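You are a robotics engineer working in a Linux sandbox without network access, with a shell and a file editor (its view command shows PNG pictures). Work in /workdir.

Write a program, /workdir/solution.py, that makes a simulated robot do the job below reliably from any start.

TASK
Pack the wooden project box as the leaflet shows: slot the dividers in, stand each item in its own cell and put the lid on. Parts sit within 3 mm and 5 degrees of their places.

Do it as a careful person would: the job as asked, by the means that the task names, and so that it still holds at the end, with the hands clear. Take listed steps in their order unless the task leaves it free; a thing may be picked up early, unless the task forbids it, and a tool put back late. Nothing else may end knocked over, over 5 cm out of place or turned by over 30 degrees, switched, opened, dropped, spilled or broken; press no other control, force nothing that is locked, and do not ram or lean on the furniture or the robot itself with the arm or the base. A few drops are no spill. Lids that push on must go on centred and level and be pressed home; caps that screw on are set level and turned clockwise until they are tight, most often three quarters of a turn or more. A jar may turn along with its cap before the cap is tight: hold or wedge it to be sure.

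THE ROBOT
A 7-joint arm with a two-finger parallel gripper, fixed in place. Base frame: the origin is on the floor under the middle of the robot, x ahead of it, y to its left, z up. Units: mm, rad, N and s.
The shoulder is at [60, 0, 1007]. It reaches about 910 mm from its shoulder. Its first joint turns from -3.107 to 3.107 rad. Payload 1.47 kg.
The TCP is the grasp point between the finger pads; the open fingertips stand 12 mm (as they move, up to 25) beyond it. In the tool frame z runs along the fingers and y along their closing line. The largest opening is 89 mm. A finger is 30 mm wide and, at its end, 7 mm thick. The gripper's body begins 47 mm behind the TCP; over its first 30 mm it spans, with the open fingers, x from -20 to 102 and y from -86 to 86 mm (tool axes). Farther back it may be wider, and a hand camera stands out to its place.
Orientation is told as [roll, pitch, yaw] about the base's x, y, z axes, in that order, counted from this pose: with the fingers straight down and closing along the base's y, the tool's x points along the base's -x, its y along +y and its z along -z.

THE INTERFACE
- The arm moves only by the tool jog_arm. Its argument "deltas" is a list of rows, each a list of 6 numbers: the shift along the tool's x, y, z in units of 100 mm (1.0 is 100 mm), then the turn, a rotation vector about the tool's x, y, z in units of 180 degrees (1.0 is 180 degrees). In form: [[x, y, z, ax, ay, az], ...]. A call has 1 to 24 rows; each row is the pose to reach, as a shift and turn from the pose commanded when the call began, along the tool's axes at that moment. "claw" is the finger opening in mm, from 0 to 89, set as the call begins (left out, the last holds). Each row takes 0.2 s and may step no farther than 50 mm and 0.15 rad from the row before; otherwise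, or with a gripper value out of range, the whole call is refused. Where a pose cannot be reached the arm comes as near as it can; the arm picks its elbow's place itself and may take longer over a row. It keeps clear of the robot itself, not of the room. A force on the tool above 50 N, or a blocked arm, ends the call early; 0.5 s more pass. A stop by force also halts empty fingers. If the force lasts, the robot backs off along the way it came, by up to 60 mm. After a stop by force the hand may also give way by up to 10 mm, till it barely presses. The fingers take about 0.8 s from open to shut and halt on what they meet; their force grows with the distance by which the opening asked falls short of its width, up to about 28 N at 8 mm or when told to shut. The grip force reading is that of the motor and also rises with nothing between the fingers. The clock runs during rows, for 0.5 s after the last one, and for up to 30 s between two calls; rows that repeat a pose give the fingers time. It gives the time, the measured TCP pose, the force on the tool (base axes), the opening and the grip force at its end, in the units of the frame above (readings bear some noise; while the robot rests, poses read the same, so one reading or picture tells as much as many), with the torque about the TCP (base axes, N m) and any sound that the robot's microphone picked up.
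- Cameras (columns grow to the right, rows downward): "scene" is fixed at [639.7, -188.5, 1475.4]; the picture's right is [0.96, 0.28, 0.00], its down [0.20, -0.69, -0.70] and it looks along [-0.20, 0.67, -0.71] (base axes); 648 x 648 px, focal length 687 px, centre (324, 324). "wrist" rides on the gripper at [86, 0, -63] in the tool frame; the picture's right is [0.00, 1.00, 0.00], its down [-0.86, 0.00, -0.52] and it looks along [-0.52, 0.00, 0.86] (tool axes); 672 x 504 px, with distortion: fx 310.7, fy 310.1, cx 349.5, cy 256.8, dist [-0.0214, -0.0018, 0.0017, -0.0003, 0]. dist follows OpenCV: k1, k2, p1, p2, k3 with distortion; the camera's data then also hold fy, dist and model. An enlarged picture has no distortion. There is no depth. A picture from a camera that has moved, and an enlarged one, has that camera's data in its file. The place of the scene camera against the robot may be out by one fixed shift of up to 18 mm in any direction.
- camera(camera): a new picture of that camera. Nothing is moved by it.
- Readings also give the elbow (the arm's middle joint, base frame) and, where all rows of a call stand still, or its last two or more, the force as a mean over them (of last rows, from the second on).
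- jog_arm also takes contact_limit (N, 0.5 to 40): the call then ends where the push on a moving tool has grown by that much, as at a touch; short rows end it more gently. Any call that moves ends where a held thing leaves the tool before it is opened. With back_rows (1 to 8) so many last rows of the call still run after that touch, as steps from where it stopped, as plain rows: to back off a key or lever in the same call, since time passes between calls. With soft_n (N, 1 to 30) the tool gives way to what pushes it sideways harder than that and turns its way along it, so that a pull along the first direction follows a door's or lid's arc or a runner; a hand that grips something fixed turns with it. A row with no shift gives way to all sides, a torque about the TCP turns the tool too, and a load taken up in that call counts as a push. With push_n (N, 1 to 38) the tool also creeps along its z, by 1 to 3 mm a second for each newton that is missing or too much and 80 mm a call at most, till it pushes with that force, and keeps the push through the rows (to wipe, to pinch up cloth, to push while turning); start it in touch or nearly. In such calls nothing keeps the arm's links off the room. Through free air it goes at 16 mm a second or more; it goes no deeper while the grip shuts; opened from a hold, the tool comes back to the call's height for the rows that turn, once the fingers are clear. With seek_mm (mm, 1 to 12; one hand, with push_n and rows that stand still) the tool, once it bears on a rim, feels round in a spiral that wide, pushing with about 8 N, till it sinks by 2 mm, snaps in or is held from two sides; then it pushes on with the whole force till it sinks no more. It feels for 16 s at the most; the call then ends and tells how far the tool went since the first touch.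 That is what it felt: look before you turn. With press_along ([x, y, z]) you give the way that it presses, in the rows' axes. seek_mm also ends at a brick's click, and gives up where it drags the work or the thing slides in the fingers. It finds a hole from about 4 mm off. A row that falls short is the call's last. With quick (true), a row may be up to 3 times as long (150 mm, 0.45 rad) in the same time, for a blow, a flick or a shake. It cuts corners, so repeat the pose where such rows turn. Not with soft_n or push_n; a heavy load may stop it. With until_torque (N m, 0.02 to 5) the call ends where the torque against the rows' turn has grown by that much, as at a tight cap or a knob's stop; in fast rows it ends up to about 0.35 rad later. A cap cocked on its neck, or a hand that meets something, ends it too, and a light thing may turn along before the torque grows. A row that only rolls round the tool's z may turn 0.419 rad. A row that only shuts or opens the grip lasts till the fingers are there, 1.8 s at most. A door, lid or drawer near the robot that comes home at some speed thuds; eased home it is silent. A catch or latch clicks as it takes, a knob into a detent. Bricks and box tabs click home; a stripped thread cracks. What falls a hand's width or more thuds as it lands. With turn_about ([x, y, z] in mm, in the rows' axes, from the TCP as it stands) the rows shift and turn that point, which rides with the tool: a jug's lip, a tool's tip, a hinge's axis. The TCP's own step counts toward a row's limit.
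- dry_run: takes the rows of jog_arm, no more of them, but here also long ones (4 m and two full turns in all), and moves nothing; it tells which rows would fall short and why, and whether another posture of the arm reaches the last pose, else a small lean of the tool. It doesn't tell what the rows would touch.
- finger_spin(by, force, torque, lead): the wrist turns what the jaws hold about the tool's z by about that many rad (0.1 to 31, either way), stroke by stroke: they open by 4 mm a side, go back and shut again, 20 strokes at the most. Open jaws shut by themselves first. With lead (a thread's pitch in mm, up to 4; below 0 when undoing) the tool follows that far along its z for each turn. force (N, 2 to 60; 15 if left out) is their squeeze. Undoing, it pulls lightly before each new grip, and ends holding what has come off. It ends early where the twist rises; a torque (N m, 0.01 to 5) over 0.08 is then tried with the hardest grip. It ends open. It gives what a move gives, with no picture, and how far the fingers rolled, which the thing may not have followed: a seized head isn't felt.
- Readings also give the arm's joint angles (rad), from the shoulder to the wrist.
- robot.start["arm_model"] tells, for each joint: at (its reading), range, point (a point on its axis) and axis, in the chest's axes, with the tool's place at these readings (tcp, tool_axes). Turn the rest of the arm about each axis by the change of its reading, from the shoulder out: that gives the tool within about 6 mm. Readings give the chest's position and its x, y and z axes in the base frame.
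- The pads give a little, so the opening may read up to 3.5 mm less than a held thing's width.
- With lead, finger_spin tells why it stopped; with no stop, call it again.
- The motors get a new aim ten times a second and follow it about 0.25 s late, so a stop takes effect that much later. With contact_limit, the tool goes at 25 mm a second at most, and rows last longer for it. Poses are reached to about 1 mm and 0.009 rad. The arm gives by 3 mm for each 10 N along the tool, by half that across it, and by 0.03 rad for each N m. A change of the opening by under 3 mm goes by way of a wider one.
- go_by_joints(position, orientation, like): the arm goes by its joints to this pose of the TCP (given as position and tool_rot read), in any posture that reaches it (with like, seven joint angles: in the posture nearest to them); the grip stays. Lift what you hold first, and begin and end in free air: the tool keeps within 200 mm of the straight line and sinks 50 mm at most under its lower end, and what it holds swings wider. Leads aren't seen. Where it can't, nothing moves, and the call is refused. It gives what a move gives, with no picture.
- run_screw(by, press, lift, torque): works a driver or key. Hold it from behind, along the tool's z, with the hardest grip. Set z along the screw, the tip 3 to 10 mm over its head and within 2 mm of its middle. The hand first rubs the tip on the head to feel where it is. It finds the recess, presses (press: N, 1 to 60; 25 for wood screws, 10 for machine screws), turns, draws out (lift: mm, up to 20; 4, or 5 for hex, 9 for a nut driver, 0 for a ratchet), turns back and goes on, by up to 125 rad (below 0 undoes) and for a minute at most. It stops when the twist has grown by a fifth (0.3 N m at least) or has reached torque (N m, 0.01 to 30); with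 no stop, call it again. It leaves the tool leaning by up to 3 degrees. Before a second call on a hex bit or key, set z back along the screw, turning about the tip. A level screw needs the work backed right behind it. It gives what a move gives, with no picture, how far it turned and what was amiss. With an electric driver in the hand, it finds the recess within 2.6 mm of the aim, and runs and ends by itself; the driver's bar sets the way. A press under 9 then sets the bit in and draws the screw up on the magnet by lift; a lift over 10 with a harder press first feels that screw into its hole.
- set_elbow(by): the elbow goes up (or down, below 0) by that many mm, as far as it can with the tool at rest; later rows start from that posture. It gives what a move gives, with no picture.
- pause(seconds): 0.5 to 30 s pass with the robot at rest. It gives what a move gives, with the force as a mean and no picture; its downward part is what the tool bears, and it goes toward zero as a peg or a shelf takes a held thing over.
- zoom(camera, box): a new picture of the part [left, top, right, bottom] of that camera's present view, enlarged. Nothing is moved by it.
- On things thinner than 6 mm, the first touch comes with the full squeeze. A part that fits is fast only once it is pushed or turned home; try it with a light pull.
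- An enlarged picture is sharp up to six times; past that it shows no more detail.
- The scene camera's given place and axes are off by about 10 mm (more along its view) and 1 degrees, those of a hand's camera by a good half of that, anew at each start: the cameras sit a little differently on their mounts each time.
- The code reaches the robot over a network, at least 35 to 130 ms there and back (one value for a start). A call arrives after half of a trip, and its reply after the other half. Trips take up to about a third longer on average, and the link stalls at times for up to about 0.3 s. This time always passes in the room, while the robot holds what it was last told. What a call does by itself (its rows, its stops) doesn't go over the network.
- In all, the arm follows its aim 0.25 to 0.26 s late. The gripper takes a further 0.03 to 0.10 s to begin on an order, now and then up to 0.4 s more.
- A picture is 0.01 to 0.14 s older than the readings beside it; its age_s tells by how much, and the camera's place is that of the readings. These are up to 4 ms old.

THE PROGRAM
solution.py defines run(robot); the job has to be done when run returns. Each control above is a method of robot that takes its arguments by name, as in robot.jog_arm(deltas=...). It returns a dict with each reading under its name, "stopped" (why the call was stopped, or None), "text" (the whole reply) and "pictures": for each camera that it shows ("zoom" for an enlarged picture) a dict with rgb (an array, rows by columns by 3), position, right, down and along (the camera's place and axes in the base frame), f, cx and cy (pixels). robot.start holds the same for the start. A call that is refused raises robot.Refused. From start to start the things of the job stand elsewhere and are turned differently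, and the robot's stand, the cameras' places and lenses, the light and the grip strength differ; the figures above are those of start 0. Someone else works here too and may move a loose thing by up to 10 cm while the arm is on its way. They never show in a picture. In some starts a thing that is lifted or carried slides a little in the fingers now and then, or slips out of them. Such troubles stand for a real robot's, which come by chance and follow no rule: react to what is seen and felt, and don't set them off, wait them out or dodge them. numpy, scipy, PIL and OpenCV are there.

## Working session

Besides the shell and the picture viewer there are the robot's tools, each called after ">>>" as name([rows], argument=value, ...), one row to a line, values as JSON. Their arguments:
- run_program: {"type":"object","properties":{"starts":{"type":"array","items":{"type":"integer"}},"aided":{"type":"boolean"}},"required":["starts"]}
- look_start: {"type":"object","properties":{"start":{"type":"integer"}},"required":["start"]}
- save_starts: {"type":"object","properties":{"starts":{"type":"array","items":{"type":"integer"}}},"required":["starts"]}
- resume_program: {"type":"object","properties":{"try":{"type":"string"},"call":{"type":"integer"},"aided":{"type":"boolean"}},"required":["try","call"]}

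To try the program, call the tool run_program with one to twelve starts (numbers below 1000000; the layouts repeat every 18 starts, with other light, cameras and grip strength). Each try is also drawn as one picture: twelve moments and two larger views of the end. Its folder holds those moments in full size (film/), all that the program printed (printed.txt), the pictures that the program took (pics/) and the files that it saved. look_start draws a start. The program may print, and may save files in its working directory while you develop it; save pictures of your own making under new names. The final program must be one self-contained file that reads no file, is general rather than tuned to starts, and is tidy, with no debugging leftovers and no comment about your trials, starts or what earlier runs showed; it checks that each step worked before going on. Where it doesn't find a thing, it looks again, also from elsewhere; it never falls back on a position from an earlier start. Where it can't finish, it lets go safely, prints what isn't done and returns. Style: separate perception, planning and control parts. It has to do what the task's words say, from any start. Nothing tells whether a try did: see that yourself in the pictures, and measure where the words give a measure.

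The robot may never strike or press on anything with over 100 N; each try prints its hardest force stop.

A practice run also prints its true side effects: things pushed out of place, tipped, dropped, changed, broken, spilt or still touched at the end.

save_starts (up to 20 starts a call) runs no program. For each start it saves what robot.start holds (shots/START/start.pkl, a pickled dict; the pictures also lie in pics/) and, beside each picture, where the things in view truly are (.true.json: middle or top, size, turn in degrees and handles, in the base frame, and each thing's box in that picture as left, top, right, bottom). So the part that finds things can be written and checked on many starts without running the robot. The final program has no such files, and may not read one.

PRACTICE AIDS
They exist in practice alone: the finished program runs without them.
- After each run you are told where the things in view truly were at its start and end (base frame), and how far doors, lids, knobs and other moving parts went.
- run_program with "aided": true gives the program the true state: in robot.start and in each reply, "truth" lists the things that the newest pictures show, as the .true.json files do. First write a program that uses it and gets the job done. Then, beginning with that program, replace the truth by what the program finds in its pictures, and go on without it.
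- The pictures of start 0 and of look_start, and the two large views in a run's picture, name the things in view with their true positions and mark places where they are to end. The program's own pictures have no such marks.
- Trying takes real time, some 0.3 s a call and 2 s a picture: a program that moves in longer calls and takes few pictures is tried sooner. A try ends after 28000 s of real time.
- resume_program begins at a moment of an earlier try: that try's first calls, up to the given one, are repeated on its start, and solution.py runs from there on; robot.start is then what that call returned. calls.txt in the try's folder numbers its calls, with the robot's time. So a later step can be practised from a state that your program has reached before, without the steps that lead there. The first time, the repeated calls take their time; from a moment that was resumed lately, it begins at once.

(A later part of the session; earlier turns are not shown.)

```bash
cd /workdir && cat src/20_see.py
```

```text
# ----------------------------------------------------------------------------------------
# Perception: search pictures for a shape, then fit its edges
# ----------------------------------------------------------------------------------------

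OPPONENT = np.float32([[0.33, 0.34, 0.33], [1, -1, 0], [0.35, 0.35, -0.7]])
DIRECTIONS = 12
BOARD_COLOUR = np.float32([185, 150, 95])

# Brightness, redness and yellowness of each paint in light that gives the board its colour
# above, and by how much each of the three varies.
PAINTS = {
    "red": ((4.40, 0.75, 0.37), (0.28, 0.18, 0.08)),
    "orange": ((4.75, 0.48, 0.63), (0.27, 0.07, 0.11)),
    "blue": ((4.46, -0.09, -0.26), (0.27, 0.11, 0.15)),
    "black": ((4.12, 0.09, 0.15), (0.27, 0.06, 0.10)),
    "cream": ((5.02, 0.15, 0.28), (0.22, 0.025, 0.035)),
    "green": ((4.21, -0.42, 0.23), (0.27, 0.15, 0.07)),
    "purple": ((4.37, 0.40, -0.14), (0.25, 0.09, 0.08)),
    "teal": ((4.44, -0.64, -0.13), (0.25, 0.18, 0.08)),
    "yellow": ((4.75, 0.28, 0.77), (0.33, 0.05, 0.11)),
    "brass": ((4.88, 0.24, 0.64), (0.38, 0.06, 0.09)),
    "steel": ((5.19, 0.04, 0.12), (0.25, 0.04, 0.06)),
    "rosewood": ((4.15, 0.36, 0.36), (0.22, 0.09, 0.08)),
    "beech": ((5.10, 0.20, 0.35), (0.22, 0.04, 0.05)),
    "maple": ((4.78, 0.21, 0.37), (0.30, 0.05, 0.06)),
    "walnut": ((4.19, 0.37, 0.46), (0.28, 0.05, 0.06)),
    "paper": ((5.30, 0.06, 0.15), (0.20, 0.04, 0.05)),
}


def tones(rgb, black):
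    """Logarithmic brightness, redness and yellowness."""
    return cv2.transform(cv2.log(rgb.astype(np.float32) + black), OPPONENT)


def sample(image, pixels, interpolation=cv2.INTER_LINEAR):
    return cv2.remap(image, pixels.astype(np.float32), None, interpolation)


def thinned(rows, count):
    return rows[np.linspace(0, len(rows) - 1, count).astype(int)] if len(rows) > count else rows


class Camera:
    """What is learnt of a camera: how it is off its told place, and its colour balance."""

    def __init__(self, shift, angle):
        self.spread = np.repeat([shift, angle], 3)
        self.error = np.zeros(6)
        self.gain = np.ones(3, np.float32)

    @property
    def offset(self):
        return frame(self.error[:3], turn(self.error[3:]))


class View:
    """One picture, with the hand that may block parts of it."""

    def __init__(self, picture, camera, hand):
        self.rgb, self.camera, self.hand = np.asarray(picture["rgb"], np.uint8), camera, hand
        self.f, self.centre = picture["f"], np.array([picture["cx"], picture["cy"]]) - 0.5
        self.size = np.array(self.rgb.shape[1::-1])
        axes = np.array([picture["right"], picture["down"], picture["along"]]).T
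        self.told = frame(picture["position"], Rotation.from_matrix(axes).as_matrix())
        self.tones = cv2.GaussianBlur(tones(self.rgb, 60), (0, 0), 0.8)
        self.maps = {}

    @property
    def pose(self):
        return self.told @ self.camera.offset

    @property
    def eye(self):
        return to_world(self.told, self.camera.error[:3])

    def project(self, points):
        local = to_local(self.pose, points)
        return local[..., :2] / np.maximum(local[..., 2:], 1) * self.f + self.centre

    def unblocked(self, points, blockers):
        seen = np.ones(len(points), bool)
        for thing in blockers:
            seen[seen] = ~thing.hides(self.eye, points[seen], 0.7)
        return seen

    def shows(self, points, blockers=()):
        """Which points lie in the picture, hidden neither by the hand nor by the blockers."""
        pixels = self.project(points)
        inside = ((pixels > 5) & (pixels < self.size - 6)).all(-1)
        return inside & self.unblocked(points, (self.hand, *blockers))

    def edges_of(self, thing, visible):
        """Points, tangents, brighter sides and apparent lengths of the thing's visible edges."""
        rows = thing.shape.edges(to_local(thing.pose, self.eye))
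        points = to_world(thing.pose, rows[:, :3])
        seen = visible(points)
        points, rows, rotation = points[seen], rows[seen], thing.pose[:3, :3]
        tangents = rows[:, 3:6] @ rotation.T
        lengths = np.linalg.norm(np.cross(unit(points - self.eye), tangents), axis=1)
        return points, tangents, rows[:, 6:9] @ rotation.T, lengths

    def free(self):
        """1 for each pixel that the hand leaves free."""
        mask = np.ones(self.rgb.shape[:2], np.uint8)
        for low, high in self.hand.shape.blocks:
            corners = self.project(to_world(self.hand.pose, lattice(*zip(low - 1, high + 1))))
            cv2.fillConvexPoly(mask, cv2.convexHull(np.int32(np.clip(corners, -1e4, 1e4))), 0)
        return mask

    def edge_map(self, slack):
        """For each direction, one under the other: is such an edge within slack pixels?"""
        if slack not in self.maps:
            gx, gy = (cv2.Sobel(self.tones, cv2.CV_32F, *d, scale=1 / 8) for d in ((1, 0), (0, 1)))
            xx, xy, yy = (cv2.transform(g, np.ones((1, 3))) for g in (gx * gx, gx * gy, gy * gy))
            energy = xx + yy + 1e-9
            strength = energy / (cv2.dilate(energy, np.ones((3, 3))) + 0.014 ** 2)
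            disc = cv2.getStructuringElement(cv2.MORPH_ELLIPSE, (2 * slack + 1,) * 2)
            layers = []
            for angle in np.arange(DIRECTIONS) * np.pi / DIRECTIONS:
                c, s = float(np.cos(angle)), float(np.sin(angle))
                across = (s * s * xx - 2 * c * s * xy + c * c * yy) / energy
                layer = 1 + 254 * strength * cv2.pow(across, 6)
                layers.append(cv2.dilate(layer.astype(np.uint8), disc) * self.free)
            self.maps[slack] = np.vstack(layers)
        return self.maps[slack]

    def paint_map(self, paint):
        """How like the paint each pixel is."""
        if paint not in self.maps:
            mean, spread = np.float32(PAINTS[paint])
            off = (tones(cv2.blur(self.rgb, (3, 3)) * self.camera.gain, 20) - mean) / spread
            likeness = 1 / (1 + (cv2.transform(off * off, np.ones((1, 3))) / 8) ** 2)
            self.maps[paint] = (1 + 254 * likeness).astype(np.uint8) * self.free
        return self.maps[paint]

    def tally(self, image, points, weights, shifts, layers=0):
        """For each shift of the points: the weighted sum of a map, and the weight in the picture."""
        pose = self.pose
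        a, b = np.float32(to_local(pose, points)), np.float32(shifts @ pose[:3, :3])
        scale = np.float32(self.f) / np.maximum(a[:, 2, None] + b[:, 2], 1)
        u, v = ((a[:, i, None] + b[:, i]) * scale + np.float32(self.centre[i]) for i in (0, 1))
        u[(v < 0) | (v > self.size[1] - 1)] = -1
        v += np.float32(np.reshape(layers, (-1, 1)) * self.size[1])
        values = cv2.remap(image, u, v, cv2.INTER_NEAREST)
        return np.array([np.float32(weights) @ values / 255, np.float32(weights) @ (values > 0)])


def likeness(thing, views, shifts, slack, blockers=()):
    """How well the thing's edges and paints match the views (0 to 1), for each shift of it."""
    edges, paints = np.zeros((2, len(shifts))), {}
    for view in views:
        points, tangents, _, lengths = view.edges_of(thing, lambda p: view.unblocked(p, blockers))
        if len(points) < 8:
            continue
        keep = thinned(np.arange(len(points)), 90)
        share = min(1.0, len(points) / 50)
        points, tangents, lengths = points[keep], tangents[keep], lengths[keep]
        du, dv = (view.project(points + tangents) - view.project(points)).T
        layers = np.round(np.arctan2(dv, du) / np.pi * DIRECTIONS) % DIRECTIONS
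        pixels = max(1, round(slack * view.f / (view.eye[2] - thing.pose[2, 3])))
        edges += view.tally(view.edge_map(pixels), points, share * lengths / lengths.sum(),
                            shifts, layers)
        for paint, spots in thing.shape.patches(to_local(thing.pose, view.eye)).items():
            spots = to_world(thing.pose, thinned(spots, 24))
            spots = spots[view.unblocked(spots, blockers)]
            if len(spots):
                paints[paint] = paints.get(paint, 0) + view.tally(
                    view.paint_map(paint), spots, np.ones(len(spots)), shifts)
    score = edges[0] / (edges[1] + 0.1)
    for matched, seen in paints.values():
        score *= ((matched + 0.5) / (seen + 2)) ** (0.7 / np.sqrt(len(paints)))
    return score


def search(shape, rotations, views, centre, span, step, blockers=(), count=3):
    """The best few (score, thing) with one of the rotations, within span of a level centre."""
    offsets = np.arange(-span, span + step / 2, step)
    shifts, found = lattice(offsets, offsets, [0]), []
    for rotation in rotations:
        thing = Thing(shape, frame(centre - rotation @ shape.middle, rotation))
        score = likeness(thing, views, shifts, 0.5 * step, blockers)
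        found.append((score.max(), Thing(shape, shifted(thing.pose, shifts[score.argmax()]))))
    return best(found, count)


def best(scored, count):
    return sorted(scored, key=lambda entry: -entry[0])[:count]


def match_edges(view, thing, reach, blockers):
    """Looks across each edge of the thing for the picture's edge, up to reach mm away."""
    points, tangents, bright, lengths = view.edges_of(thing, lambda p: view.shows(p, blockers))
    if not len(points):
        return points, points, lengths, lengths, lengths
    rays = points - view.eye
    normals = unit(np.cross(rays, tangents))
    pixel = np.linalg.norm(rays, axis=1)[:, None] / view.f
    spread = np.linspace(-1, 1, 41)
    offsets = spread * np.maximum(reach, 1.5 * pixel)
    ahead, behind = (sum(sample(view.tones, view.project(
        (points + along * tangents)[:, None] + normals[:, None] * (offsets + side * pixel)[..., None]),
        cv2.INTER_CUBIC) for along in (-0.5, 0.5)) / 2 for side in (1, -1))
    sign = np.sign((normals * bright).sum(1))[:, None]
    contrast = np.where(sign != 0, sign * (ahead - behind)[..., 0],
                        np.linalg.norm(ahead - behind, axis=-1))
    peak = (contrast * np.exp(-0.5 * spread ** 2 * (reach > 1))).argmax(1)
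    found = (abs(spread[peak]) < 1) & (contrast.max(1) > 0.025)
    return points, normals, offsets[np.arange(len(peak)), peak], lengths * found, lengths


def freedom(shift, rotation=(0, 0, 0), axes=np.eye(3)):
    """The motions that a fit may use, each as large as it is likely to be."""
    return np.kron(np.eye(2), axes) * np.r_[shift, rotation]


def fit(thing, views, motions, reaches=(4, 2, 1, 0.7), blockers=(), calibrate=None):
    """Moves the thing till its edges lie on those in the views; may calibrate a camera too.

    Returns the thing at its new pose and the share of its edges that were found there.
    """
    moved, share = np.zeros(6), 0.0
    for reach in reaches:
        middle, rows = thing.middle, []
        for view in views:
            points, normals, offsets, weights, lengths = match_edges(view, thing, reach, blockers)
            own = np.c_[normals, np.cross(points - middle, normals)] @ motions
            axes = view.pose[:3, :3]
            mount = -np.c_[normals @ axes, np.cross(points - view.eye, normals) @ axes]
            rows.append(np.c_[own, mount * view.camera.spread * (view.camera is calibrate),
                              offsets, weights, lengths])
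        rows = np.vstack(rows)
        slopes, (offsets, weights, lengths) = rows[:, :12], rows[:, 12:].T
        so_far = np.r_[moved, calibrate.error / calibrate.spread if calibrate else np.zeros(6)]
        change = np.zeros(12)
        for scale in np.geomspace(reach, max(reach / 4, 0.2), 8):
            trust = weights / (scale ** 2 + (slopes @ change - offsets) ** 2) / 4
            change = np.linalg.solve(slopes.T @ (slopes * trust[:, None]) + np.eye(12),
                                     slopes.T @ (trust * offsets) - so_far)
        moved += change[:6]
        twist = motions @ change[:6]
        thing = Thing(thing.shape, frame(middle + twist[:3], turn(twist[3:]))
                      @ shifted(thing.pose, -middle))
        if calibrate:
            calibrate.error = calibrate.error + change[6:] * calibrate.spread
        share = weights[abs(slopes @ change - offsets) < 0.7 * reach].sum() / (lengths.sum() + 3)
    return thing, share


def yawed(rotation, angles):
    return [turn(angle * EZ) @ rotation for angle in angles]


def snap(thing, views, span, motions, angles=(0,), blockers=()):
    """A fine search within span of the thing's pose, then a fit."""
    _, thing = search(thing.shape, yawed(thing.pose[:3, :3], angles), views, thing.middle,
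                      span, 1.5, blockers)[0]
    return fit(thing, views, motions, (2.5, 2, 1.2, 0.8), blockers)


def calibrate(camera, views, box, blockers=()):
    """Finds the box's pose and the camera's error that explain all the views together."""
    corners = lattice(*zip(BOX.low, BOX.high))
    sightings = []
    for view in views:
        ray = unit(box.middle - view.eye)
        tries = [snap(Thing(BOX, shifted(box.pose, depth * ray)), [view], 36,
                      freedom([10] * 3, [0.015] * 3), (-0.025, 0, 0.025), blockers)
                 for depth in (-8, 0, 8)]
        seen, share = max(tries, key=lambda entry: entry[1])
        sightings.append((view, view.project(to_world(seen.pose, corners)), share ** 2))

    def box_pose(x):
        return frame(box.pose[:3, 3] + 20 * x[6:9], turn(0.05 * x[9] * EZ) @ box.pose[:3, :3])

    def misfit(x):
        camera.error = x[:6] * camera.spread
        points = to_world(box_pose(x), corners)
        return np.concatenate([x] + [weight * (view.project(points) - pixels).ravel()
                                     for view, pixels, weight in sightings])

    x = least_squares(misfit, np.zeros(10), loss="soft_l1").x
    camera.error = x[:6] * camera.spread
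    return fit(Thing(BOX, box_pose(x)), views, freedom([5] * 3, (0, 0, 0.02)),
               (3, 2, 1.2, 0.8, 0.8), blockers, camera)


def find_flat(shape, views, centre, span, blockers=()):
    """Candidates for a level, twofold symmetric shape at any turn within span of centre."""
    rough = search(shape, yawed(np.eye(3), np.arange(0, np.pi, 0.05)), views, centre, span, 5,
                   blockers, 6)
    return best([search(shape, yawed(thing.pose[:3, :3], np.linspace(-0.04, 0.04, 7)), views,
                        thing.middle, 9, 1.5, blockers)[0] for _, thing in rough], 6)


def rise(shape, rotation):
    """How high a shape's middle is over its lowest point."""
    return ((shape.middle - shape.skin) @ rotation[2]).max()


def lying(shape):
    """The rotation of a round item that lies on its side, its top toward x."""
    return min((turn(np.radians(tip) * EY) for tip in range(80, 101)),
               key=lambda rotation: rise(shape, rotation))


def quality(thing, views, blockers=()):
    return likeness(thing, views, np.zeros((1, 3)), 1.0, blockers)[0]


SURE = 0.42
ON_THE_FLOOR = freedom((3, 3, 0.3), (0, 0, 0.03))
ANY_MOTION = freedom((3, 3, 3), (0.08, 0.08, 0.08))


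class Scene:
    """What is known of the things on the table."""

    def __init__(self):
        self.things = {}

    def __getitem__(self, name):
        return self.things[name]

    def others(self, *names):
        return [thing for name, thing in self.things.items() if name not in names]

    def blockers(self, name, point):
        """The things near the point that could hide the named one."""
        return [thing for thing in self.others(name, "board", "table", "lid", "leaflet")
                if np.linalg.norm(thing.middle - point) < thing.shape.radius + 70]

    def place_of(self, name):
        return self["box"].pose @ PARTS[name][1]

    def in_box(self, point):
        return (abs(to_local(self["box"].pose, point)[:2]) < BOX_INNER[:2]).all()

    def floor_at(self, point):
        """The height of the table, board or box floor under the point."""
        if self.in_box(point):
            return self["box"].pose[2, 3] + BOX_FLOOR
        board = self["board"].pose
        return board[2, 3] + BOARD_THICKNESS * (abs(to_local(board, point)[:2]) < BOARD_HALF).all()

    def balance(self, camera, views):
        """Sets the camera's colour balance by the board round the box."""
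        ring = to_world(self["box"].pose, lattice(range(-300, 161, 12), range(-200, 121, 12), [0]))
        colours = [view.rgb[tuple(view.project(ring[view.shows(ring, [self["box"]])])
                                  .astype(int).T[::-1])] for view in views]
        camera.gain = BOARD_COLOUR / np.float32(np.median(np.vstack(colours), axis=0) + 1)

    def find_furniture(self, views):
        """Finds the board under the box and the leaflet behind it."""
        box = self["box"].pose
        _, board = search(BOARD, [box[:3, :3]], views, box[:3, 3] - BOARD.middle, 240, 4)[0]
        self.things["board"], _ = snap(board, views, 6, freedom((3, 3, 0)))
        self.things["table"] = Thing(TABLE, self["board"].pose)
        leaning = box[:3, :3] @ turn(-LEAFLET_LEAN * EX)
        behind = to_world(box, 2 * BOX_OUTER * EY) + leaning @ LEAFLET.middle
        _, self.things["leaflet"] = search(LEAFLET, [leaning], views, behind, 160, 4)[0]

    def find_rack(self, views):
        box = self["box"].pose
        found = [search(RACK, yawed(box[:3, :3], np.arange(4) * QUARTER), views,
                        to_world(box, spot + RACK.middle), 110, 3)[0]
                 for spot in lattice(range(-300, 301, 150), range(-150, 151, 150), [0])]
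        rack, _ = snap(best(found, 1)[0][1], views, 9, ON_THE_FLOOR, np.linspace(-0.1, 0.1, 9))
        if quality(rack, views) > 0.8 * SURE:
            self.things["rack"] = Thing(EMPTY_RACK, rack.pose)
            for slot, (name, shape, _) in enumerate(DIVIDERS):
                self.things[name] = Thing(shape, rack.pose @ frame(rack_slot(slot)))

    def sweep(self, shape, rotations, views, height):
        """The best (score, thing) in each square of the table, its middle at a height over it."""
        board, found = self["board"], []
        grid = board.middle + lattice(range(-600, 601, 100), range(-600, 601, 100), [height])
        for spot in grid[(abs(to_local(board.pose, grid)[:, :2]) < BOARD_HALF + 140).all(1)]:
            corners = spot + lattice((-50, 0, 50), (-50, 0, 50), [0])
            seeing = [view for view in views if view.shows(corners).any()]
            for floor in {self.floor_at(corner) for corner in corners} if seeing else ():
                found += search(shape, rotations, seeing, np.r_[spot[:2], floor + height], 51, 3,
                                count=1)
        return found

    def guesses(self, name, views):
        """Yields groups of rough poses for a part, the likelier ways of resting first."""
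        shape = PARTS[name][0]
        if shape is LID:
            knobs = self.sweep(LID.knob, [np.eye(3)], views, LID.knob.middle[2])
            yield [find_flat(LID, views, knob.pose[:3, 3] + LID.middle, 5)[0]
                   for _, knob in best(knobs, 6)]
        elif shape.is_round:
            yield self.sweep(shape, [np.eye(3)], views, shape.middle[2])
            yield self.sweep(shape, yawed(lying(shape), np.arange(16) * np.pi / 8), views,
                             rise(shape, lying(shape)))

    def refine(self, name, thing, views, span):
        """The (quality, thing) after fitting it to the views, within span of its pose."""
        blockers = self.blockers(name, thing.middle)
        upright = lean(thing.pose) < 0.02
        angles = np.linspace(-1, 1, 5) * 8 / thing.shape.radius
        thing, _ = snap(thing, views, span, ON_THE_FLOOR if upright else ANY_MOTION,
                        (0,) if upright and thing.shape.is_round else angles, blockers)
        return quality(thing, views, blockers), thing

    def find(self, name, views):
        """Searches the views for a part; tells whether it is there."""
        found = [(0, None)]
        for guesses in self.guesses(name, views):
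            found = best(found + [self.refine(name, thing, views, 3)
                                  for _, thing in best(guesses, 4)], 1)
            if found[0][0] > 1.15 * SURE:
                break
        score, thing = found[0]
        LOG("find", name, score, thing and WHERE(self, thing))  #D
        if score > 0.85 * SURE:
            self.things[name] = thing
        return score > 0.85 * SURE
```

```bash
cd /workdir && cat src/30_plan.py
```

```text
# ----------------------------------------------------------------------------------------
# Planning: reach, clearance, routes, viewpoints and grasps
# ----------------------------------------------------------------------------------------

TOOL_AT_REST = np.diag([-1.0, 1.0, -1.0])
CAMERA_ON_TOOL = frame((86, 0, -63), [[0, -0.8557, -0.5175], [1, 0, 0], [0, -0.5175, 0.8557]])
HOVER = 85.0


def fingers_down(heading):
    """The tool's rotation with the fingers down and the camera's side toward the heading."""
    return turn((heading + np.pi) * EZ) @ TOOL_AT_REST


def tilt_and_heading(pose):
    tilt = turn_between(-EZ, pose[:3, 2])
    return turn_vector(tilt), bearing(tilt.T @ pose[:3, 0])


def clearance(points, obstacles, enough=30.0):
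    """The least distance between the points and the obstacles, up to enough."""
    least, squares = enough, (points * points).sum(1)
    for thing in obstacles:
        middle = thing.middle
        near = squares - points @ (2 * middle) < (thing.shape.radius + least) ** 2 - middle @ middle
        if near.any():
            least = min(least, thing.distance(points[near]).min())
    return least


def way_out(pose):
    """The steepest way along which the fingers can leave what lies between them."""
    return unit(EZ - pose[2, 1] * pose[:3, 1])


class Kinematics:
    """The arm with its elbow up, from the robot's own model."""

    def __init__(self, start):
        model, chest = start["arm_model"], np.array(start["chest position"])
        self.at, self.limits = np.array(model["at"]), np.array(model["range"])
        self.axes, self.points = unit(np.array(model["axis"])), model["point"] + chest
        self.tcp, self.tool = model["tcp"] + chest, np.array(model["tool_axes"]).T
        self.shoulder = self.points[1]

    def azimuth(self, point):
        return bearing(point - self.shoulder)

    def twist(self, pose):
        """How far the camera's side is turned from facing outward."""
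        return wrap(tilt_and_heading(pose)[1] - self.azimuth(pose[:3, 3]))

    def forward(self, joints):
        """Positions, rotations and Jacobians of the tool for rows of joint angles."""
        rotation, shift = np.tile(np.eye(3), (len(joints), 1, 1)), 0.0
        axes, points = [], []
        for axis, point, angle in zip(self.axes, self.points, (joints - self.at).T):
            axes.append(rotation @ axis)
            points.append(rotation @ point + shift)
            rotation = rotation @ Rotation.from_rotvec(np.outer(angle, axis)).as_matrix()
            shift = points[-1] - rotation @ point
        tcp = rotation @ self.tcp + shift
        jacobian = np.concatenate([np.cross(axes, tcp - points), 250 * np.array(axes)], -1)
        return tcp, rotation @ self.tool, jacobian.transpose(1, 2, 0)

    def solve(self, poses):
        """Joint angles for the poses, and which of them are within easy reach."""
        poses = np.array(poses)
        joints = np.array([(self.azimuth(pose[:3, 3]), 0.3, 0, 1.5, 0, 1.2, -self.twist(pose))
                           for pose in poses])
        for _ in range(16):
            tcp, rotation, jacobian = self.forward(joints)
            error = np.c_[poses[:, :3, 3] - tcp,
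                          250 * turn_vector(poses[:, :3, :3] @ rotation.transpose(0, 2, 1))]
            jacobian[:, :, 2] = 0
            across = jacobian.transpose(0, 2, 1)
            step = np.linalg.solve(across @ jacobian + 50 * np.eye(7), across @ error[..., None])
            joints += step[..., 0] / np.maximum(1, abs(step).max(1) / 0.4)
        inside = ((joints > self.limits[:, 0] + 0.2) & (joints < self.limits[:, 1] - 0.2)).all(1)
        supple = (joints[:, 3] > 0.7) & (abs(joints[:, 4]) < 1.7) & (joints[:, 5] > 0.25)
        return joints, inside & supple & (abs(error).max(1) < 1)


@dataclasses.dataclass
class Grip:
    """A way to hold a shape: the tool's pose in the shape's frame and the width held."""

    tool: np.ndarray
    width: float
    cost: float


@dataclasses.dataclass
class Stance:
    """The tool's pose at a thing, and how far the fingers may open there."""

    tool: np.ndarray
    opening: float
    cost: float


@dataclasses.dataclass
class Transfer:
    grip: Grip
    pick: Stance
    place: Stance

    @property
    def cost(self):
        return self.grip.cost + self.pick.cost + self.place.cost

    @property
    def target(self):
        return self.place.tool @ inverse(self.grip.tool)


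@functools.lru_cache(maxsize=None)
def round_grips(shape):
    """Grips across a round shape, pitched about the closing line, the best first."""
    grips, heights = [], np.arange(shape.z[0] + 0.5, shape.height)
    for pitch, sink, depth in itertools.product(np.radians(range(-180, 180, 10)),
                                                (8, 12, 18, 27, 36), (9, 4)):
        rotation = turn(pitch * EY) @ fingers_down(0)
        tool = frame((shape.height - sink) * EZ - (25 - depth) * rotation[:, 2], rotation)
        x, _, z = to_local(tool, np.outer(heights, EZ)).T
        touched = shape.radius_at(heights[(abs(x) < 15) & (z > -15) & (z < 24.5)])
        contact = (touched > touched.max(initial=0) - 0.4).sum()
        if contact >= 4 and (depth == 9 or abs(np.sin(pitch)) > 0.6):
            cost = 0.5 * abs(pitch) + 0.06 * max(0, 18 - contact) + 0.12 * (9 - depth) + sink / 500
            grips.append(Grip(tool, 2 * touched.max(), cost))
    return sorted(grips, key=lambda grip: grip.cost)


class Planner:
    def __init__(self, kinematics, scene):
        self.arm, self.scene = kinematics, scene

    def outward(self, point):
        return level(self.arm.azimuth(point))

    def swing(self, start, end):
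        """The change of heading between two poses that keeps the camera from facing the robot."""
        return (wrap(self.arm.azimuth(end[:3, 3]) - self.arm.azimuth(start[:3, 3]))
                + self.arm.twist(end) - self.arm.twist(start))

    def extent(self, start, end):
        """The length and the turn of the way between two poses."""
        tilt = np.linalg.norm(tilt_and_heading(end)[0] - tilt_and_heading(start)[0])
        return gap(start, end)[0], abs(self.swing(start, end)) + tilt

    def between(self, start, end, shares):
        """Poses at these shares of the straight way between two."""
        (tilt0, heading0), (tilt1, _) = tilt_and_heading(start), tilt_and_heading(end)
        swing = self.swing(start, end)
        return [frame(start[:3, 3] + share * (end[:3, 3] - start[:3, 3]),
                      turn(tilt0 + share * (tilt1 - tilt0)) @ fingers_down(heading0 + share * swing))
                for share in shares]

    def route(self, start, end, points, obstacles):
        """Waypoints that keep the points, which ride on the tool, clear of the obstacles."""
        def room(pose):
            return clearance(to_world(pose, points), obstacles)

        def raised(pose, height):
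            lift = max(0, height - pose[2, 3])
            ways = [shifted(pose, lift * (EZ - pull * self.outward(pose[:3, 3])))
                    for pull in (0, 0.2, 0.4, 0.7)]
            return ways[self.arm.solve(ways)[1].argmax()]

        wanted, routes = min(20, room(start) - 1, room(end) - 1), []
        for height in min(start[2, 3], end[2, 3]) + np.array([0, 25, 50, 90, 140, 200, 280]):
            stops = [start, raised(start, height), raised(end, height), end]
            poses = [start]
            for a, b in zip(stops, stops[1:]):
                count = int(np.ceil(gap(a, b)[0] / 20 + gap(a, b)[1] / 0.2))
                poses += self.between(a, b, np.linspace(0, 1, count + 1)[1:])
            least = min(map(room, poses))
            routes.append((least, stops[1:]))
            if least >= wanted:
                break
        least, stops = best(routes, 1)[0]
        if least < min(wanted, 4):
            raise Trouble("no clear way for the hand")
        return stops

    def viewpoint(self, target, distance, heading, slant=ANY):
        """A tool pose whose camera looks down at the target, from toward the slant if it can."""
        poses = []
        for more, back in sorted(itertools.product((0, 40, 80, 140), np.arange(0, 1.3, 0.15)),
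                                 key=lambda change: change[0] / 100 + change[1]):
            toward = unit(EZ + slant - back * self.outward(target))
            rotation = fingers_down(heading)
            rotation = turn_between(rotation @ CAMERA_ON_TOOL[:3, 2], -toward) @ rotation
            poses.append(frame(target + (distance + more) * toward
                               - rotation @ CAMERA_ON_TOOL[:3, 3], rotation))
        hand = hand_shape(89, True).skin
        for pose in itertools.compress(poses, self.arm.solve(poses)[1]):
            if clearance(to_world(pose, hand), self.scene.others()) > 22:
                return pose
        return None

    def stance(self, tools, width, spares, obstacles, least, limit=np.inf):
        """The best of the tool poses that is in reach and has room, if it costs under limit."""
        tools = [tool for tool in tools if tool[2, 2] < -0.3 and abs(tool[2, 1]) < 0.5]
        costs = [1.5 * np.arccos(min(1, -tool[2, 2])) ** 2 + 4 * tool[2, 1] ** 2
                 + 0.08 * self.arm.twist(tool) ** 2 for tool in tools]
        if min(costs, default=np.inf) >= limit:
            return None
        reached = self.arm.solve(tools + [shifted(tool, HOVER * EZ) for tool in tools])[1]
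        reached = reached.reshape(2, -1).all(0)
        chosen = None
        for i, spare in itertools.product(np.argsort(costs), spares):
            cost = costs[i] + 0.03 * (spares[0] - spare)
            if not reached[i] or cost >= limit:
                continue
            hand = to_world(tools[i], hand_shape(round(width + spare), True).skin)
            room = clearance(hand, obstacles, 8)
            if room > least:
                rest = [to_world(tools[i], hand_shape(round(width)).skin)]
                rest += [hand + step * way_out(tools[i]) for step in (12, 30, 60)]
                room = clearance(np.vstack(rest), obstacles, room)
            cost += 0.015 * (8 - room) ** 2
            if room > least and cost < limit:
                chosen, limit = Stance(tools[i], width + spare, cost), cost
        return chosen

    def transfer(self, name, grips, targets, spins):
        """The best way to carry a part to one of the targets; it looks the same under the spins."""
        thing, obstacles = self.scene[name], self.scene.others(name)
        spins = [frame(rotation=turn(angle * EZ)) for angle in spins]
        cramped = self.scene.in_box(thing.middle)
        chosen, limit = None, np.inf
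        for grip in grips:
            pick = self.stance([thing.pose @ spin @ grip.tool for spin in spins], grip.width,
                               (12, 7, 4) if cramped else (18, 11), obstacles,
                               -0.8 if cramped else 1.5, limit - grip.cost)
            for target in targets if pick else ():
                place = self.stance([target @ spin @ grip.tool for spin in spins], grip.width,
                                    (10, 6, 3), obstacles,
                                    -0.5 if self.scene.in_box(target[:3, 3]) else 3,
                                    limit - grip.cost - pick.cost)
                if place:
                    chosen = Transfer(grip, pick, place)
                    limit = chosen.cost
        return chosen

    def free_spots(self, name, count=5):
        """Places on the board within easy reach, the roomiest first."""
        board = self.scene["board"]
        grid = lattice(*(np.arange(-half, half, 12) for half in BOARD_HALF), [BOARD_THICKNESS])
        spots = to_world(board.pose, grid)
        room = np.min([thing.distance(spots + 8 * EZ)
                       for thing in self.scene.others(name, "board", "table")]
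                      + [(BOARD_HALF - abs(grid[:, :2])).min(1)], axis=0)
        reach = np.linalg.norm((spots - self.arm.shoulder)[:, :2], axis=1)
        merit = np.minimum(room, 90) - 0.5 * np.maximum(abs(reach - 530) - 100, 0) - reach / 100
        merit[room < 32] = -np.inf
        chosen = []
        while len(chosen) < count and merit.max() > 0:
            chosen.append(spots[merit.argmax()])
            merit[np.linalg.norm(spots - chosen[-1], axis=1) < 50] = -np.inf
        return chosen

    def item_move(self, name):
        """The next move of an item: into its cell, else upright to a free spot, else laid there."""
        thing = self.scene[name]
        shape, spins = thing.shape, np.radians(range(0, 360, 10))
        grips, spots = round_grips(shape), self.free_spots(name)
        straight = [grip for grip in grips if grip.tool[2, 2] < -0.97]
        laid = [frame(spot + rise(shape, rotation) * EZ - rotation @ shape.middle, rotation)
                for spot in spots[:2]
                for rotation in yawed(lying(shape), self.arm.azimuth(spot) + np.array([2, 3, 4, 5, 6]) * np.pi / 4)]
        return (self.transfer(name, straight, [self.scene.place_of(name)], spins)
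                or self.transfer(name, grips, [frame(spot) for spot in spots], spins)
                or self.transfer(name, grips, laid, spins))

    def divider_move(self, name):
        tool = frame((0, 0, DIVIDER_HEIGHT - 21 + fingertip(3)), fingers_down(0))
        return self.transfer(name, [Grip(tool, 2 * DIVIDER_HALF, 0)],
                             [self.scene.place_of(name)], (0, np.pi))

    def lid_move(self):
        grips = [Grip(frame(rotation=turn(spin * EZ)) @ grip.tool, grip.width, grip.cost)
                 for grip in round_grips(LID.knob) if grip.tool[2, 2] < -0.6
                 and to_world(grip.tool, hand_shape(23).skin)[:, 2].min() > LID.plate[1][2] + 1
                 for spin in np.radians(range(0, 180, 15))]
        return self.transfer("lid", grips, [self.scene.place_of("lid")], (0, np.pi))

    def next_move(self, name):
        shape = PARTS[name][0]
        move = (self.lid_move() if shape is LID else
                self.item_move(name) if shape.is_round else self.divider_move(name))
        if move is None:
            raise Trouble("the hand cannot get at it")
        return move
```

```bash
cd /workdir && cat src/40_arm.py src/50_job.py; cat build.py devhead.py devtail.py
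```

```text
# ----------------------------------------------------------------------------------------
# Control: the arm and its cameras
# ----------------------------------------------------------------------------------------

class Dropped(Trouble):
    """The fingers have lost what they held."""


class Arm:
    """Moves the tool, and keeps track of the pose last commanded and the pose measured."""

    def __init__(self, robot):
        self.robot = robot
        self.cameras = {"wrist": Camera(5, 0.01), "scene": Camera(18, 0.02)}
        self.held_width = None
        self.note(robot.start)
        self.aim = self.pose

    def note(self, reply):
        rotation = Rotation.from_euler("xyz", reply["tool_rot"]).as_matrix() @ TOOL_AT_REST
        self.pose = frame(reply["position"], rotation)
        self.opening, self.joints = reply["opening"], np.array(reply["joint angles"])
        self.force = np.array(reply.get("mean force", reply["force"]))

    def follow(self, poses, **options):
        """Runs through the poses, one to a row; tells whether it got to the last."""
        for first in range(0, len(poses), 24):
            part = poses[first:first + 24]
            steps = [inverse(self.aim) @ pose for pose in part]
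            rows = [np.r_[step[:3, 3] / 100, turn_vector(step[:3, :3]) / np.pi].tolist()
                    for step in steps]
            reply = self.robot.jog_arm(deltas=rows, **options)
            self.note(reply)
            options.pop("claw", None)
            cut_short = bool(reply["stopped"]) or "out of reach" in reply["text"]
            self.aim = self.nearest([self.aim] + part) if cut_short else part[-1]
            if cut_short and gap(self.aim, self.pose)[0] > 2:
                self.aim = self.pose
            LOG("   jog", reply["time_s"], len(rows), options, self.pose[:3, 3].round(1), "err", (self.pose - self.aim)[:3, 3].round(1), (1000 * turn_vector(self.pose[:3, :3] @ self.aim[:3, :3].T)).round(), "F", self.force, reply["torque"], "w", self.opening, reply["grasp_force"], "q", self.joints[2:6].round(1), reply["stopped"] or "", reply["text"].split("chest axes")[1].partition("\n")[2].replace("\n", " ")[:0 if reply["stopped"] else 200], reply.get("sound", ""))  #D
            if cut_short:
                return False
        return True

    def nearest(self, poses):
        """The pose on the way through the poses that is nearest to the measured one."""
        way = [pose for a, b in zip(poses, poses[1:]) for pose in straight(a, b, 0.2, 0.004)]
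        return min([poses[0]] + way, key=lambda pose: np.linalg.norm(
            (pose - self.pose)[:3] * (40, 40, 40, 1)))

    def glide(self, goal, **options):
        """A straight move through free air that starts and ends softly."""
        distance, angle = gap(self.aim, goal)
        return self.follow([blend(self.aim, goal, share) for share in eased(distance, angle)],
                           **options)

    def feel(self, goal, limit, step=4.5):
        """A straight move that ends at a touch; tells whether it got there without one."""
        return self.follow(straight(self.aim, goal, step), contact_limit=limit)

    def settle(self, goal, tolerance=0.6, tries=4):
        """Corrects the aim till the measured pose is at the goal, as the joints allow."""
        for _ in range(tries):
            shift = goal[:3, 3] - self.pose[:3, 3]
            twist = turn_vector(goal[:3, :3] @ self.pose[:3, :3].T)
            twist *= abs(twist) > 0.0055
            if np.linalg.norm(shift * (1, 1, 0.5)) < tolerance and not twist.any():
                break
            self.glide(frame(self.aim[:3, 3] + 0.7 * shift, turn(0.7 * twist) @ self.aim[:3, :3]))

    def fingers(self, opening):
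        self.follow([self.aim] * 3, claw=float(np.clip(opening, 0, 89)))

    def go_by_joints(self, pose, like):
        angles = Rotation.from_matrix(pose[:3, :3] @ TOOL_AT_REST).as_euler("xyz")
        reply = self.robot.go_by_joints(position=pose[:3, 3].tolist(),
                                        orientation=angles.tolist(), like=like.tolist())
        self.note(reply)
        self.aim = self.pose if reply["stopped"] else pose

    def view(self, camera, picture):
        return View(picture, self.cameras[camera], Thing(hand_shape(round(self.opening)), self.pose))

    def picture(self, camera, points=None):
        """A picture without distortion, enlarged to the points if any are given."""
        lens = self.robot.start["pictures"][camera]
        size = np.array(np.shape(lens["rgb"])[1::-1])
        low, high = np.zeros(2), size
        if points is not None:
            pose = self.pose @ CAMERA_ON_TOOL if camera == "wrist" else self.view(camera, lens).told
            local = to_local(pose @ self.cameras[camera].offset, points)
            pixels = local[:, :2] / np.maximum(local[:, 2:], 1) * lens["f"] + (lens["cx"], lens["cy"])
            pixels = np.clip(pixels, 0, size)
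            half = size / 2 * np.clip((np.ptp(pixels, axis=0) / size).max(), 0.2, 1)
            centre = np.clip((pixels.min(0) + pixels.max(0)) / 2, half, size - half)
            low, high = centre - half, centre + half
        reply = self.robot.zoom(camera=camera, box=[int(round(v)) for v in (*low, *high)])
        return self.view(camera, reply["pictures"]["zoom"])


# ----------------------------------------------------------------------------------------
# Control: the steps of the job
# ----------------------------------------------------------------------------------------

BENCH_HEIGHTS = (750, 710, 790)


def surroundings(thing, margin):
    """Points that frame a thing with a margin."""
    return (thinned(thing.skin, 60)[:, None] + margin * np.r_[np.eye(3), -np.eye(3)]).reshape(-1, 3)


class Packer:
    def __init__(self, robot):
        self.arm, self.scene = Arm(robot), Scene()
        self.plan = Planner(Kinematics(robot.start), self.scene)
        self.held, self.hold = None, None
        self.done = []

    # ---- moving about

    def travel(self, goal, opening=None):
        """Goes to the goal, clear of everything known, with whatever the hand holds."""
        arm = self.arm
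        points = np.vstack([hand_shape(round(width), True).skin[::2]
                            for width in (arm.opening, opening or arm.opening)])
        if self.held:
            points = np.vstack([points, to_world(self.hold, PARTS[self.held][0].skin)])
        poses, start = [], arm.aim
        for stop in self.plan.route(start, goal, points, self.scene.others(self.held)):
            if sum(gap(start, stop)) > 1e-3:
                poses += self.plan.between(start, stop, eased(*self.plan.extent(start, stop)))
            start = stop
        options = {} if opening is None else {"claw": float(opening)}
        arrived = arm.follow(poses + [goal], **options)
        self.check_hold()
        if not arrived:
            raise Trouble("the arm was stopped on its way")

    def check_hold(self):
        if self.held and self.arm.opening < self.arm.held_width:
            self.held = None
            raise Dropped("it slipped out of the fingers")

    def unfold(self, toward):
        """Brings the arm high over the table's edge with its elbow up."""
        kinematics = self.plan.arm
        azimuth = kinematics.azimuth(toward)
        pose = frame(kinematics.shoulder + 430 * level(azimuth) + 95 * EZ, fingers_down(azimuth))
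        if self.scene.things:
            self.travel(pose)
        self.arm.go_by_joints(pose, kinematics.solve([pose])[0][0])

    def look(self, target, distance, heading, slant=ANY, framing=None):
        """A list with the view of the target from there, or empty if the arm can't get there."""
        pose = self.plan.viewpoint(target, distance, heading, slant)
        if pose is None:
            return []
        self.travel(pose, 89)
        return [self.arm.picture("wrist", framing)]

    # ---- finding things

    def spot_box(self):
        """The box's rough pose, from the fixed camera."""
        view = self.arm.picture("scene")
        eye, along = view.eye, view.pose[:3, 2]
        for height in BENCH_HEIGHTS:
            centre = eye + along * (height + BOX.middle[2] - eye[2]) / along[2]
            score, box = find_flat(BOX, [view], centre, 400)[0]
            if score > 0.55:
                if box.pose[:3, 1] @ self.plan.outward(box.middle) < 0:
                    box.pose = box.pose @ frame(rotation=turn(np.pi * EZ))
                return box
        raise Trouble("the box was not found")

    def overview(self):
        """Views that cover the board."""
        box, views = self.scene["box"].pose, []
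        for x, y in ((290, 70), (260, -110), (0, -110), (-290, -130), (-290, 30)):
            views += self.look(to_world(box, (x, y, 0)), 390, bearing(box[:, 1]))
        return views

    def survey(self):
        """Finds the box, calibrates the cameras on it and finds all the other things."""
        arm, scene = self.arm, self.scene
        box = self.spot_box()
        self.unfold(box.middle)
        scene.things["box"] = box
        wide = self.overview()
        _, box = find_flat(BOX, wide[len(wide) // 2:][:1], box.middle, 90)[0]
        scene.things["box"], _ = calibrate(arm.cameras["wrist"], wide, box)
        scene.balance(arm.cameras["wrist"], wide)
        scene.find_furniture(wide)
        box, close = scene["box"], []
        for turned, distance, slant in ((1, 250, 0.55), (1, 230, 0), (0, 220, 0), (0, 270, 0.4),
                                        (-1, 230, 0), (-1, 250, 0.55)):
            heading = bearing(box.pose[:, 1]) + turned * QUARTER
            close += self.look(box.middle + 15 * EZ, distance, heading, slant * level(heading),
                               surroundings(box, 15))
        scene.things["box"], share = calibrate(arm.cameras["wrist"], wide + close, box)
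        LOG("box", scene["box"].pose[:3, 3], np.degrees(bearing(scene["box"].pose[:, 0])), share, arm.cameras["wrist"].error * [1, 1, 1, 100, 100, 100])  #D
        if share < 0.6:
            raise Trouble("the box could not be measured")
        scene.find_furniture(wide)
        scene.find_rack(wide)
        for name in PARTS:
            if name not in scene.things:
                scene.find(name, wide)

    def inspect(self, name):
        """Measures a part anew from two sides; tells whether it is where it was thought to be."""
        thing, views = self.scene[name], []
        azimuth = self.plan.arm.azimuth(thing.middle)
        if thing.shape in (LONG, SHORT):
            azimuth += wrap(bearing(thing.pose[:, 1]) - azimuth, np.pi)
            stations = ((QUARTER, 0.35 * level(azimuth)), (-QUARTER, -0.35 * level(azimuth)))
        else:
            stations = [(side, 0.45 * level(azimuth + 1.6 * side)) for side in (1, -1)]
        for side, slant in stations:
            views += self.look(thing.middle, 160 + 0.8 * thing.shape.radius, azimuth + side, slant,
                               surroundings(thing, 22))
        return self.confirm(name, views)

    def confirm(self, name, views):
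        score, thing = self.scene.refine(name, self.scene[name], views, 12) if views else (0, None)
        LOG("confirm", name, score, thing and WHERE(self.scene, thing))  #D
        if score > SURE:
            self.scene.things[name] = thing
        return score > SURE

    def seek(self, name):
        """Looks over the whole board for a part that is not where it was."""
        self.scene.things.pop(name, None)
        if not self.scene.find(name, self.overview()):
            raise Trouble("it was not found")

    # ---- handling things

    def pick(self, name):
        """Takes a part up for its next move, and returns that move."""
        arm, scene = self.arm, self.scene
        if name not in scene.things:
            self.seek(name)
        standing = scene[name].shape.is_round and lean(scene[name].pose) < 0.02
        if not standing and not self.inspect(name):
            self.seek(name)
            raise Trouble("it had been moved")
        thing, move = scene[name], self.plan.next_move(name)
        tool, out = move.pick.tool, way_out(move.pick.tool)
        LOG("move", name, "w", move.grip.width, "tilt", np.degrees(np.arccos(min(1, -tool[2, 2]))), np.degrees(np.arccos(min(1, -move.place.tool[2, 2]))), "cost", move.cost, "to", WHERE(scene, Thing(thing.shape, move.target)))  #D
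        self.travel(shifted(tool, HOVER * out), move.pick.opening)
        if not self.confirm(name, [arm.picture("wrist", surroundings(thing, 22))]):
            self.seek(name)
            raise Trouble("it had been moved")
        drift = scene[name].middle - thing.middle
        if np.linalg.norm(drift) > 4:
            raise Trouble("it had been moved")
        if standing:
            thing, tool = scene[name], shifted(tool, drift)
        scene.things[name] = thing
        arm.glide(shifted(tool, 35 * out))
        arm.settle(shifted(tool, 35 * out), 1.0)
        if not arm.feel(shifted(arm.aim, -35 * out), 5) and gap(arm.pose, tool)[0] > 2.5:
            raise Trouble("the fingers met something")
        arm.settle(tool)
        arm.fingers(0)
        LOG("grip", name, arm.opening, move.grip.width)  #D
        if not max(move.grip.width - 6, 0.2) < arm.opening < move.grip.width + 3:
            raise Trouble("the fingers did not close on it")
        self.held, arm.held_width = name, arm.opening / 2
        self.hold = between_pads(thing.shape, inverse(arm.pose) @ thing.pose)
        arm.glide(shifted(arm.aim, HOVER * EZ))
        self.check_hold()
        return move

    def review_hold(self):
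        """Measures how the held part sits in the fingers now."""
        arm = self.arm
        thing = Thing(PARTS[self.held][0], arm.pose @ self.hold)
        views = [arm.picture("wrist", surroundings(thing, 15))]
        if not thing.shape.is_round: arm.picture("scene", np.r_[surroundings(thing, 35), surroundings(self.scene["box"], 35)])  #D
        seen, share = fit(thing, views, freedom((2, 0.3, 2), (0.005, 0.04, 0.01), arm.pose[:3, :3]))
        LOG("hold", self.held, share, quality(seen, views), to_local(arm.pose, seen.middle) - to_local(arm.pose, thing.middle), np.degrees(turn_vector(seen.pose[:3, :3] @ thing.pose[:3, :3].T) @ arm.pose[:3, :3]))  #D

    def bring_over(self, move, height):
        """Carries the held part to a height over its target; returns the tool's pose at the target."""
        wanted = move.place.tool @ self.hold
        target = move.target
        if PARTS[self.held][0].is_round:
            rotation = turn_between(wanted[:3, 2], target[:3, 2]) @ wanted[:3, :3]
        else:
            rotation = max(yawed(target[:3, :3], (0, np.pi)), key=lambda r: r[:, 0] @ wanted[:3, 0])
        tool = frame(target[:3, 3], rotation) @ inverse(self.hold)
        self.travel(shifted(tool, height * EZ))
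        self.review_hold()
        return tool

    def stand(self, move):
        """Sets the held item down at its target."""
        arm = self.arm
        tool = self.bring_over(move, HOVER)
        arm.settle(shifted(tool, HOVER * EZ), 0.9)
        clear = arm.feel(shifted(arm.aim, (5 - HOVER) * EZ), 6)
        self.check_hold()
        if clear:
            arm.settle(shifted(tool, 5 * EZ))
            arm.feel(shifted(arm.aim, -9 * EZ), 2.5, 1.3)
        LOG("stand", (arm.pose - tool)[:3, 3])  #D
        if arm.pose[2, 3] > tool[2, 3] + 4:
            raise Trouble("it met something on the way down")

    def work_home(self, move, depth, push):
        """Lowers the held part into its seat, wiggling it where it catches, and presses it home."""
        arm = self.arm
        tool = self.bring_over(move, depth + 22)
        arm.glide(shifted(tool, (depth + 4) * EZ))
        arm.settle(shifted(tool, (depth + 4) * EZ), 0.45, 6)
        home = shifted(arm.aim, (tool[2, 3] - arm.pose[2, 3]) * EZ)
        for radius in (1.0, 1.0, 1.7, 1.7, 2.5, 3.2):
            arm.feel(shifted(home, -3 * EZ), 2.5, 1.5)
            self.check_hold()
            left = arm.pose[2, 3] - tool[2, 3]
            LOG("work", to_local(tool, arm.pose[:3, 3]), left)  #D
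            if left < 1.5:
                break
            circle = [shifted(home, (left - 1.5) * EZ + radius * level(angle))
                      for angle in np.linspace(0, 2 * np.pi, 13)]
            arm.follow(circle + [shifted(home, (left - 1.5) * EZ)])
        else:
            raise Trouble("it did not go into its seat")
        arm.follow(straight(arm.aim, shifted(home, -0.3 * push * EZ), 1) * 1)
        LOG("pressed", to_local(tool, arm.pose[:3, 3]), arm.force)  #D
        arm.glide(shifted(home, -0.5 * EZ))

    def let_go(self, opening):
        arm, name = self.arm, self.held
        self.scene.things[name] = Thing(PARTS[name][0], arm.pose @ self.hold)
        self.held = None
        arm.fingers(opening)
        arm.glide(shifted(arm.aim, HOVER * way_out(arm.aim)))

    def pack(self, name):
        """Moves a part, by as many steps as it takes, into its place."""
        scene, shape = self.scene, PARTS[name][0]
        for _ in range(4):
            move = self.pick(name)
            if shape.is_round:
                self.stand(move)
            elif shape is LID:
                self.work_home(move, LID_LIP, 15)
            else:
                self.work_home(move, BOX_RIM - BOX_FLOOR, 10)
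            self.let_go(move.place.opening)
            scene.things[name] = Thing(shape, move.target)
            self.confirm(name, [self.arm.picture("wrist", surroundings(scene[name], 22))])
            if scene.in_box(move.target[:3, 3]):
                return

    def back_off(self):
        if not self.held:
            self.arm.fingers(self.arm.opening + 6)
        self.arm.glide(shifted(self.arm.aim, max(0, self.scene["box"].pose[2, 3] + 160 - self.arm.pose[2, 3]) * EZ))

    def run(self):
        self.survey()
        for name in PARTS:
            for _ in range(3):
                try:
                    if abs(self.arm.joints[2]) > 0.6:
                        self.unfold(self.scene["box"].middle)
                    self.pack(name)
                    self.done.append(name)
                    break
                except Trouble as trouble:
                    print(f"{name}: {trouble}")
                    LOG("TROUBLE", name, trouble)  #D
                    self.back_off()
                    if self.held:
                        raise


def between_pads(shape, hold):
    """A pose in the tool frame as the closing pads leave it: centred and square to them."""
    if shape.is_round or shape is LID:
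        axis = hold[:3, 2]
        squared = turn_between(axis, unit(axis * (1, 0, 1)))
    else:
        squared = turn_between(hold[:3, 1], np.sign(hold[1, 1]) * EY)
    return frame(hold[:3, 3] * (1, 0, 1), squared @ hold[:3, :3])


def run(robot):
    packer = Packer(robot)
    try:
        packer.run()
    except Trouble as trouble:
        print(trouble)
    print("Not done:", [name for name in PARTS if name not in packer.done])
import glob,sys
src=''.join(open(f).read() for f in sorted(glob.glob('/workdir/src/*.py')))
if sys.argv[1:]==['final']: src=''.join(l for l in src.splitlines(True) if not l.rstrip().endswith('#D'))
else: src=src+''.join(open(f).read() for f in sys.argv[1:])+'\n'+open('/workdir/devhead.py').read()+open('/workdir/devtail.py').read()
compile(src,'solution.py','exec'); open('/workdir/solution.py','w').write(src); print(len(src.splitlines()),'lines')
import sys as _sys, time as _time
def LOG(*a):
    import numpy as np
    with np.printoptions(precision=2,suppress=True,linewidth=250):
        s=' '.join(f'{x:.2f}' if isinstance(x,(float,np.floating)) else str(x) for x in a)
    if _LOGFILE: print(_N[0],s,file=open(_LOGFILE,'a'))
    else: print(_N[0],s)
def WHERE(scene,t):
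    P=inverse(scene['box'].pose)@t.pose
    return f"{P[:3,3].round(1)} lean {np.degrees(lean(P)):.1f} yaw {np.degrees(bearing(P[:3,2] if lean(P)>.5 and t.shape.is_round else P[:3,0])):.1f}"
_LOGFILE=None; _N=[0]

_run = run
class _Rec:
    def __init__(s, r):
        import pickle
        s._r = r; s.start = r.start; s.Refused = r.Refused; s._f = open('rec.pkl', 'wb'); s._put('start', {}, r.start)
    def _put(s, name, kw, rep):
        import pickle
        rep = dict(rep)
        rep['pictures'] = {k: dict(p, rgb=cv2.imencode('.png', np.asarray(p['rgb']), [cv2.IMWRITE_PNG_COMPRESSION, 1])[1]) for k, p in rep.get('pictures', {}).items()}
        pickle.dump((name, kw, rep), s._f); s._f.flush()
    def __getattr__(s, name):
        def f(**kw):
            _N[0] += 1
            rep = getattr(s._r, name)(**kw); s._put(name, kw, rep); return rep
        return f
def run(robot):
    global _LOGFILE
    _LOGFILE = 'log.txt'; t = _time.process_time()
    try: _run(_Rec(robot))
    finally: LOG('cpu', _time.process_time() - t)
```

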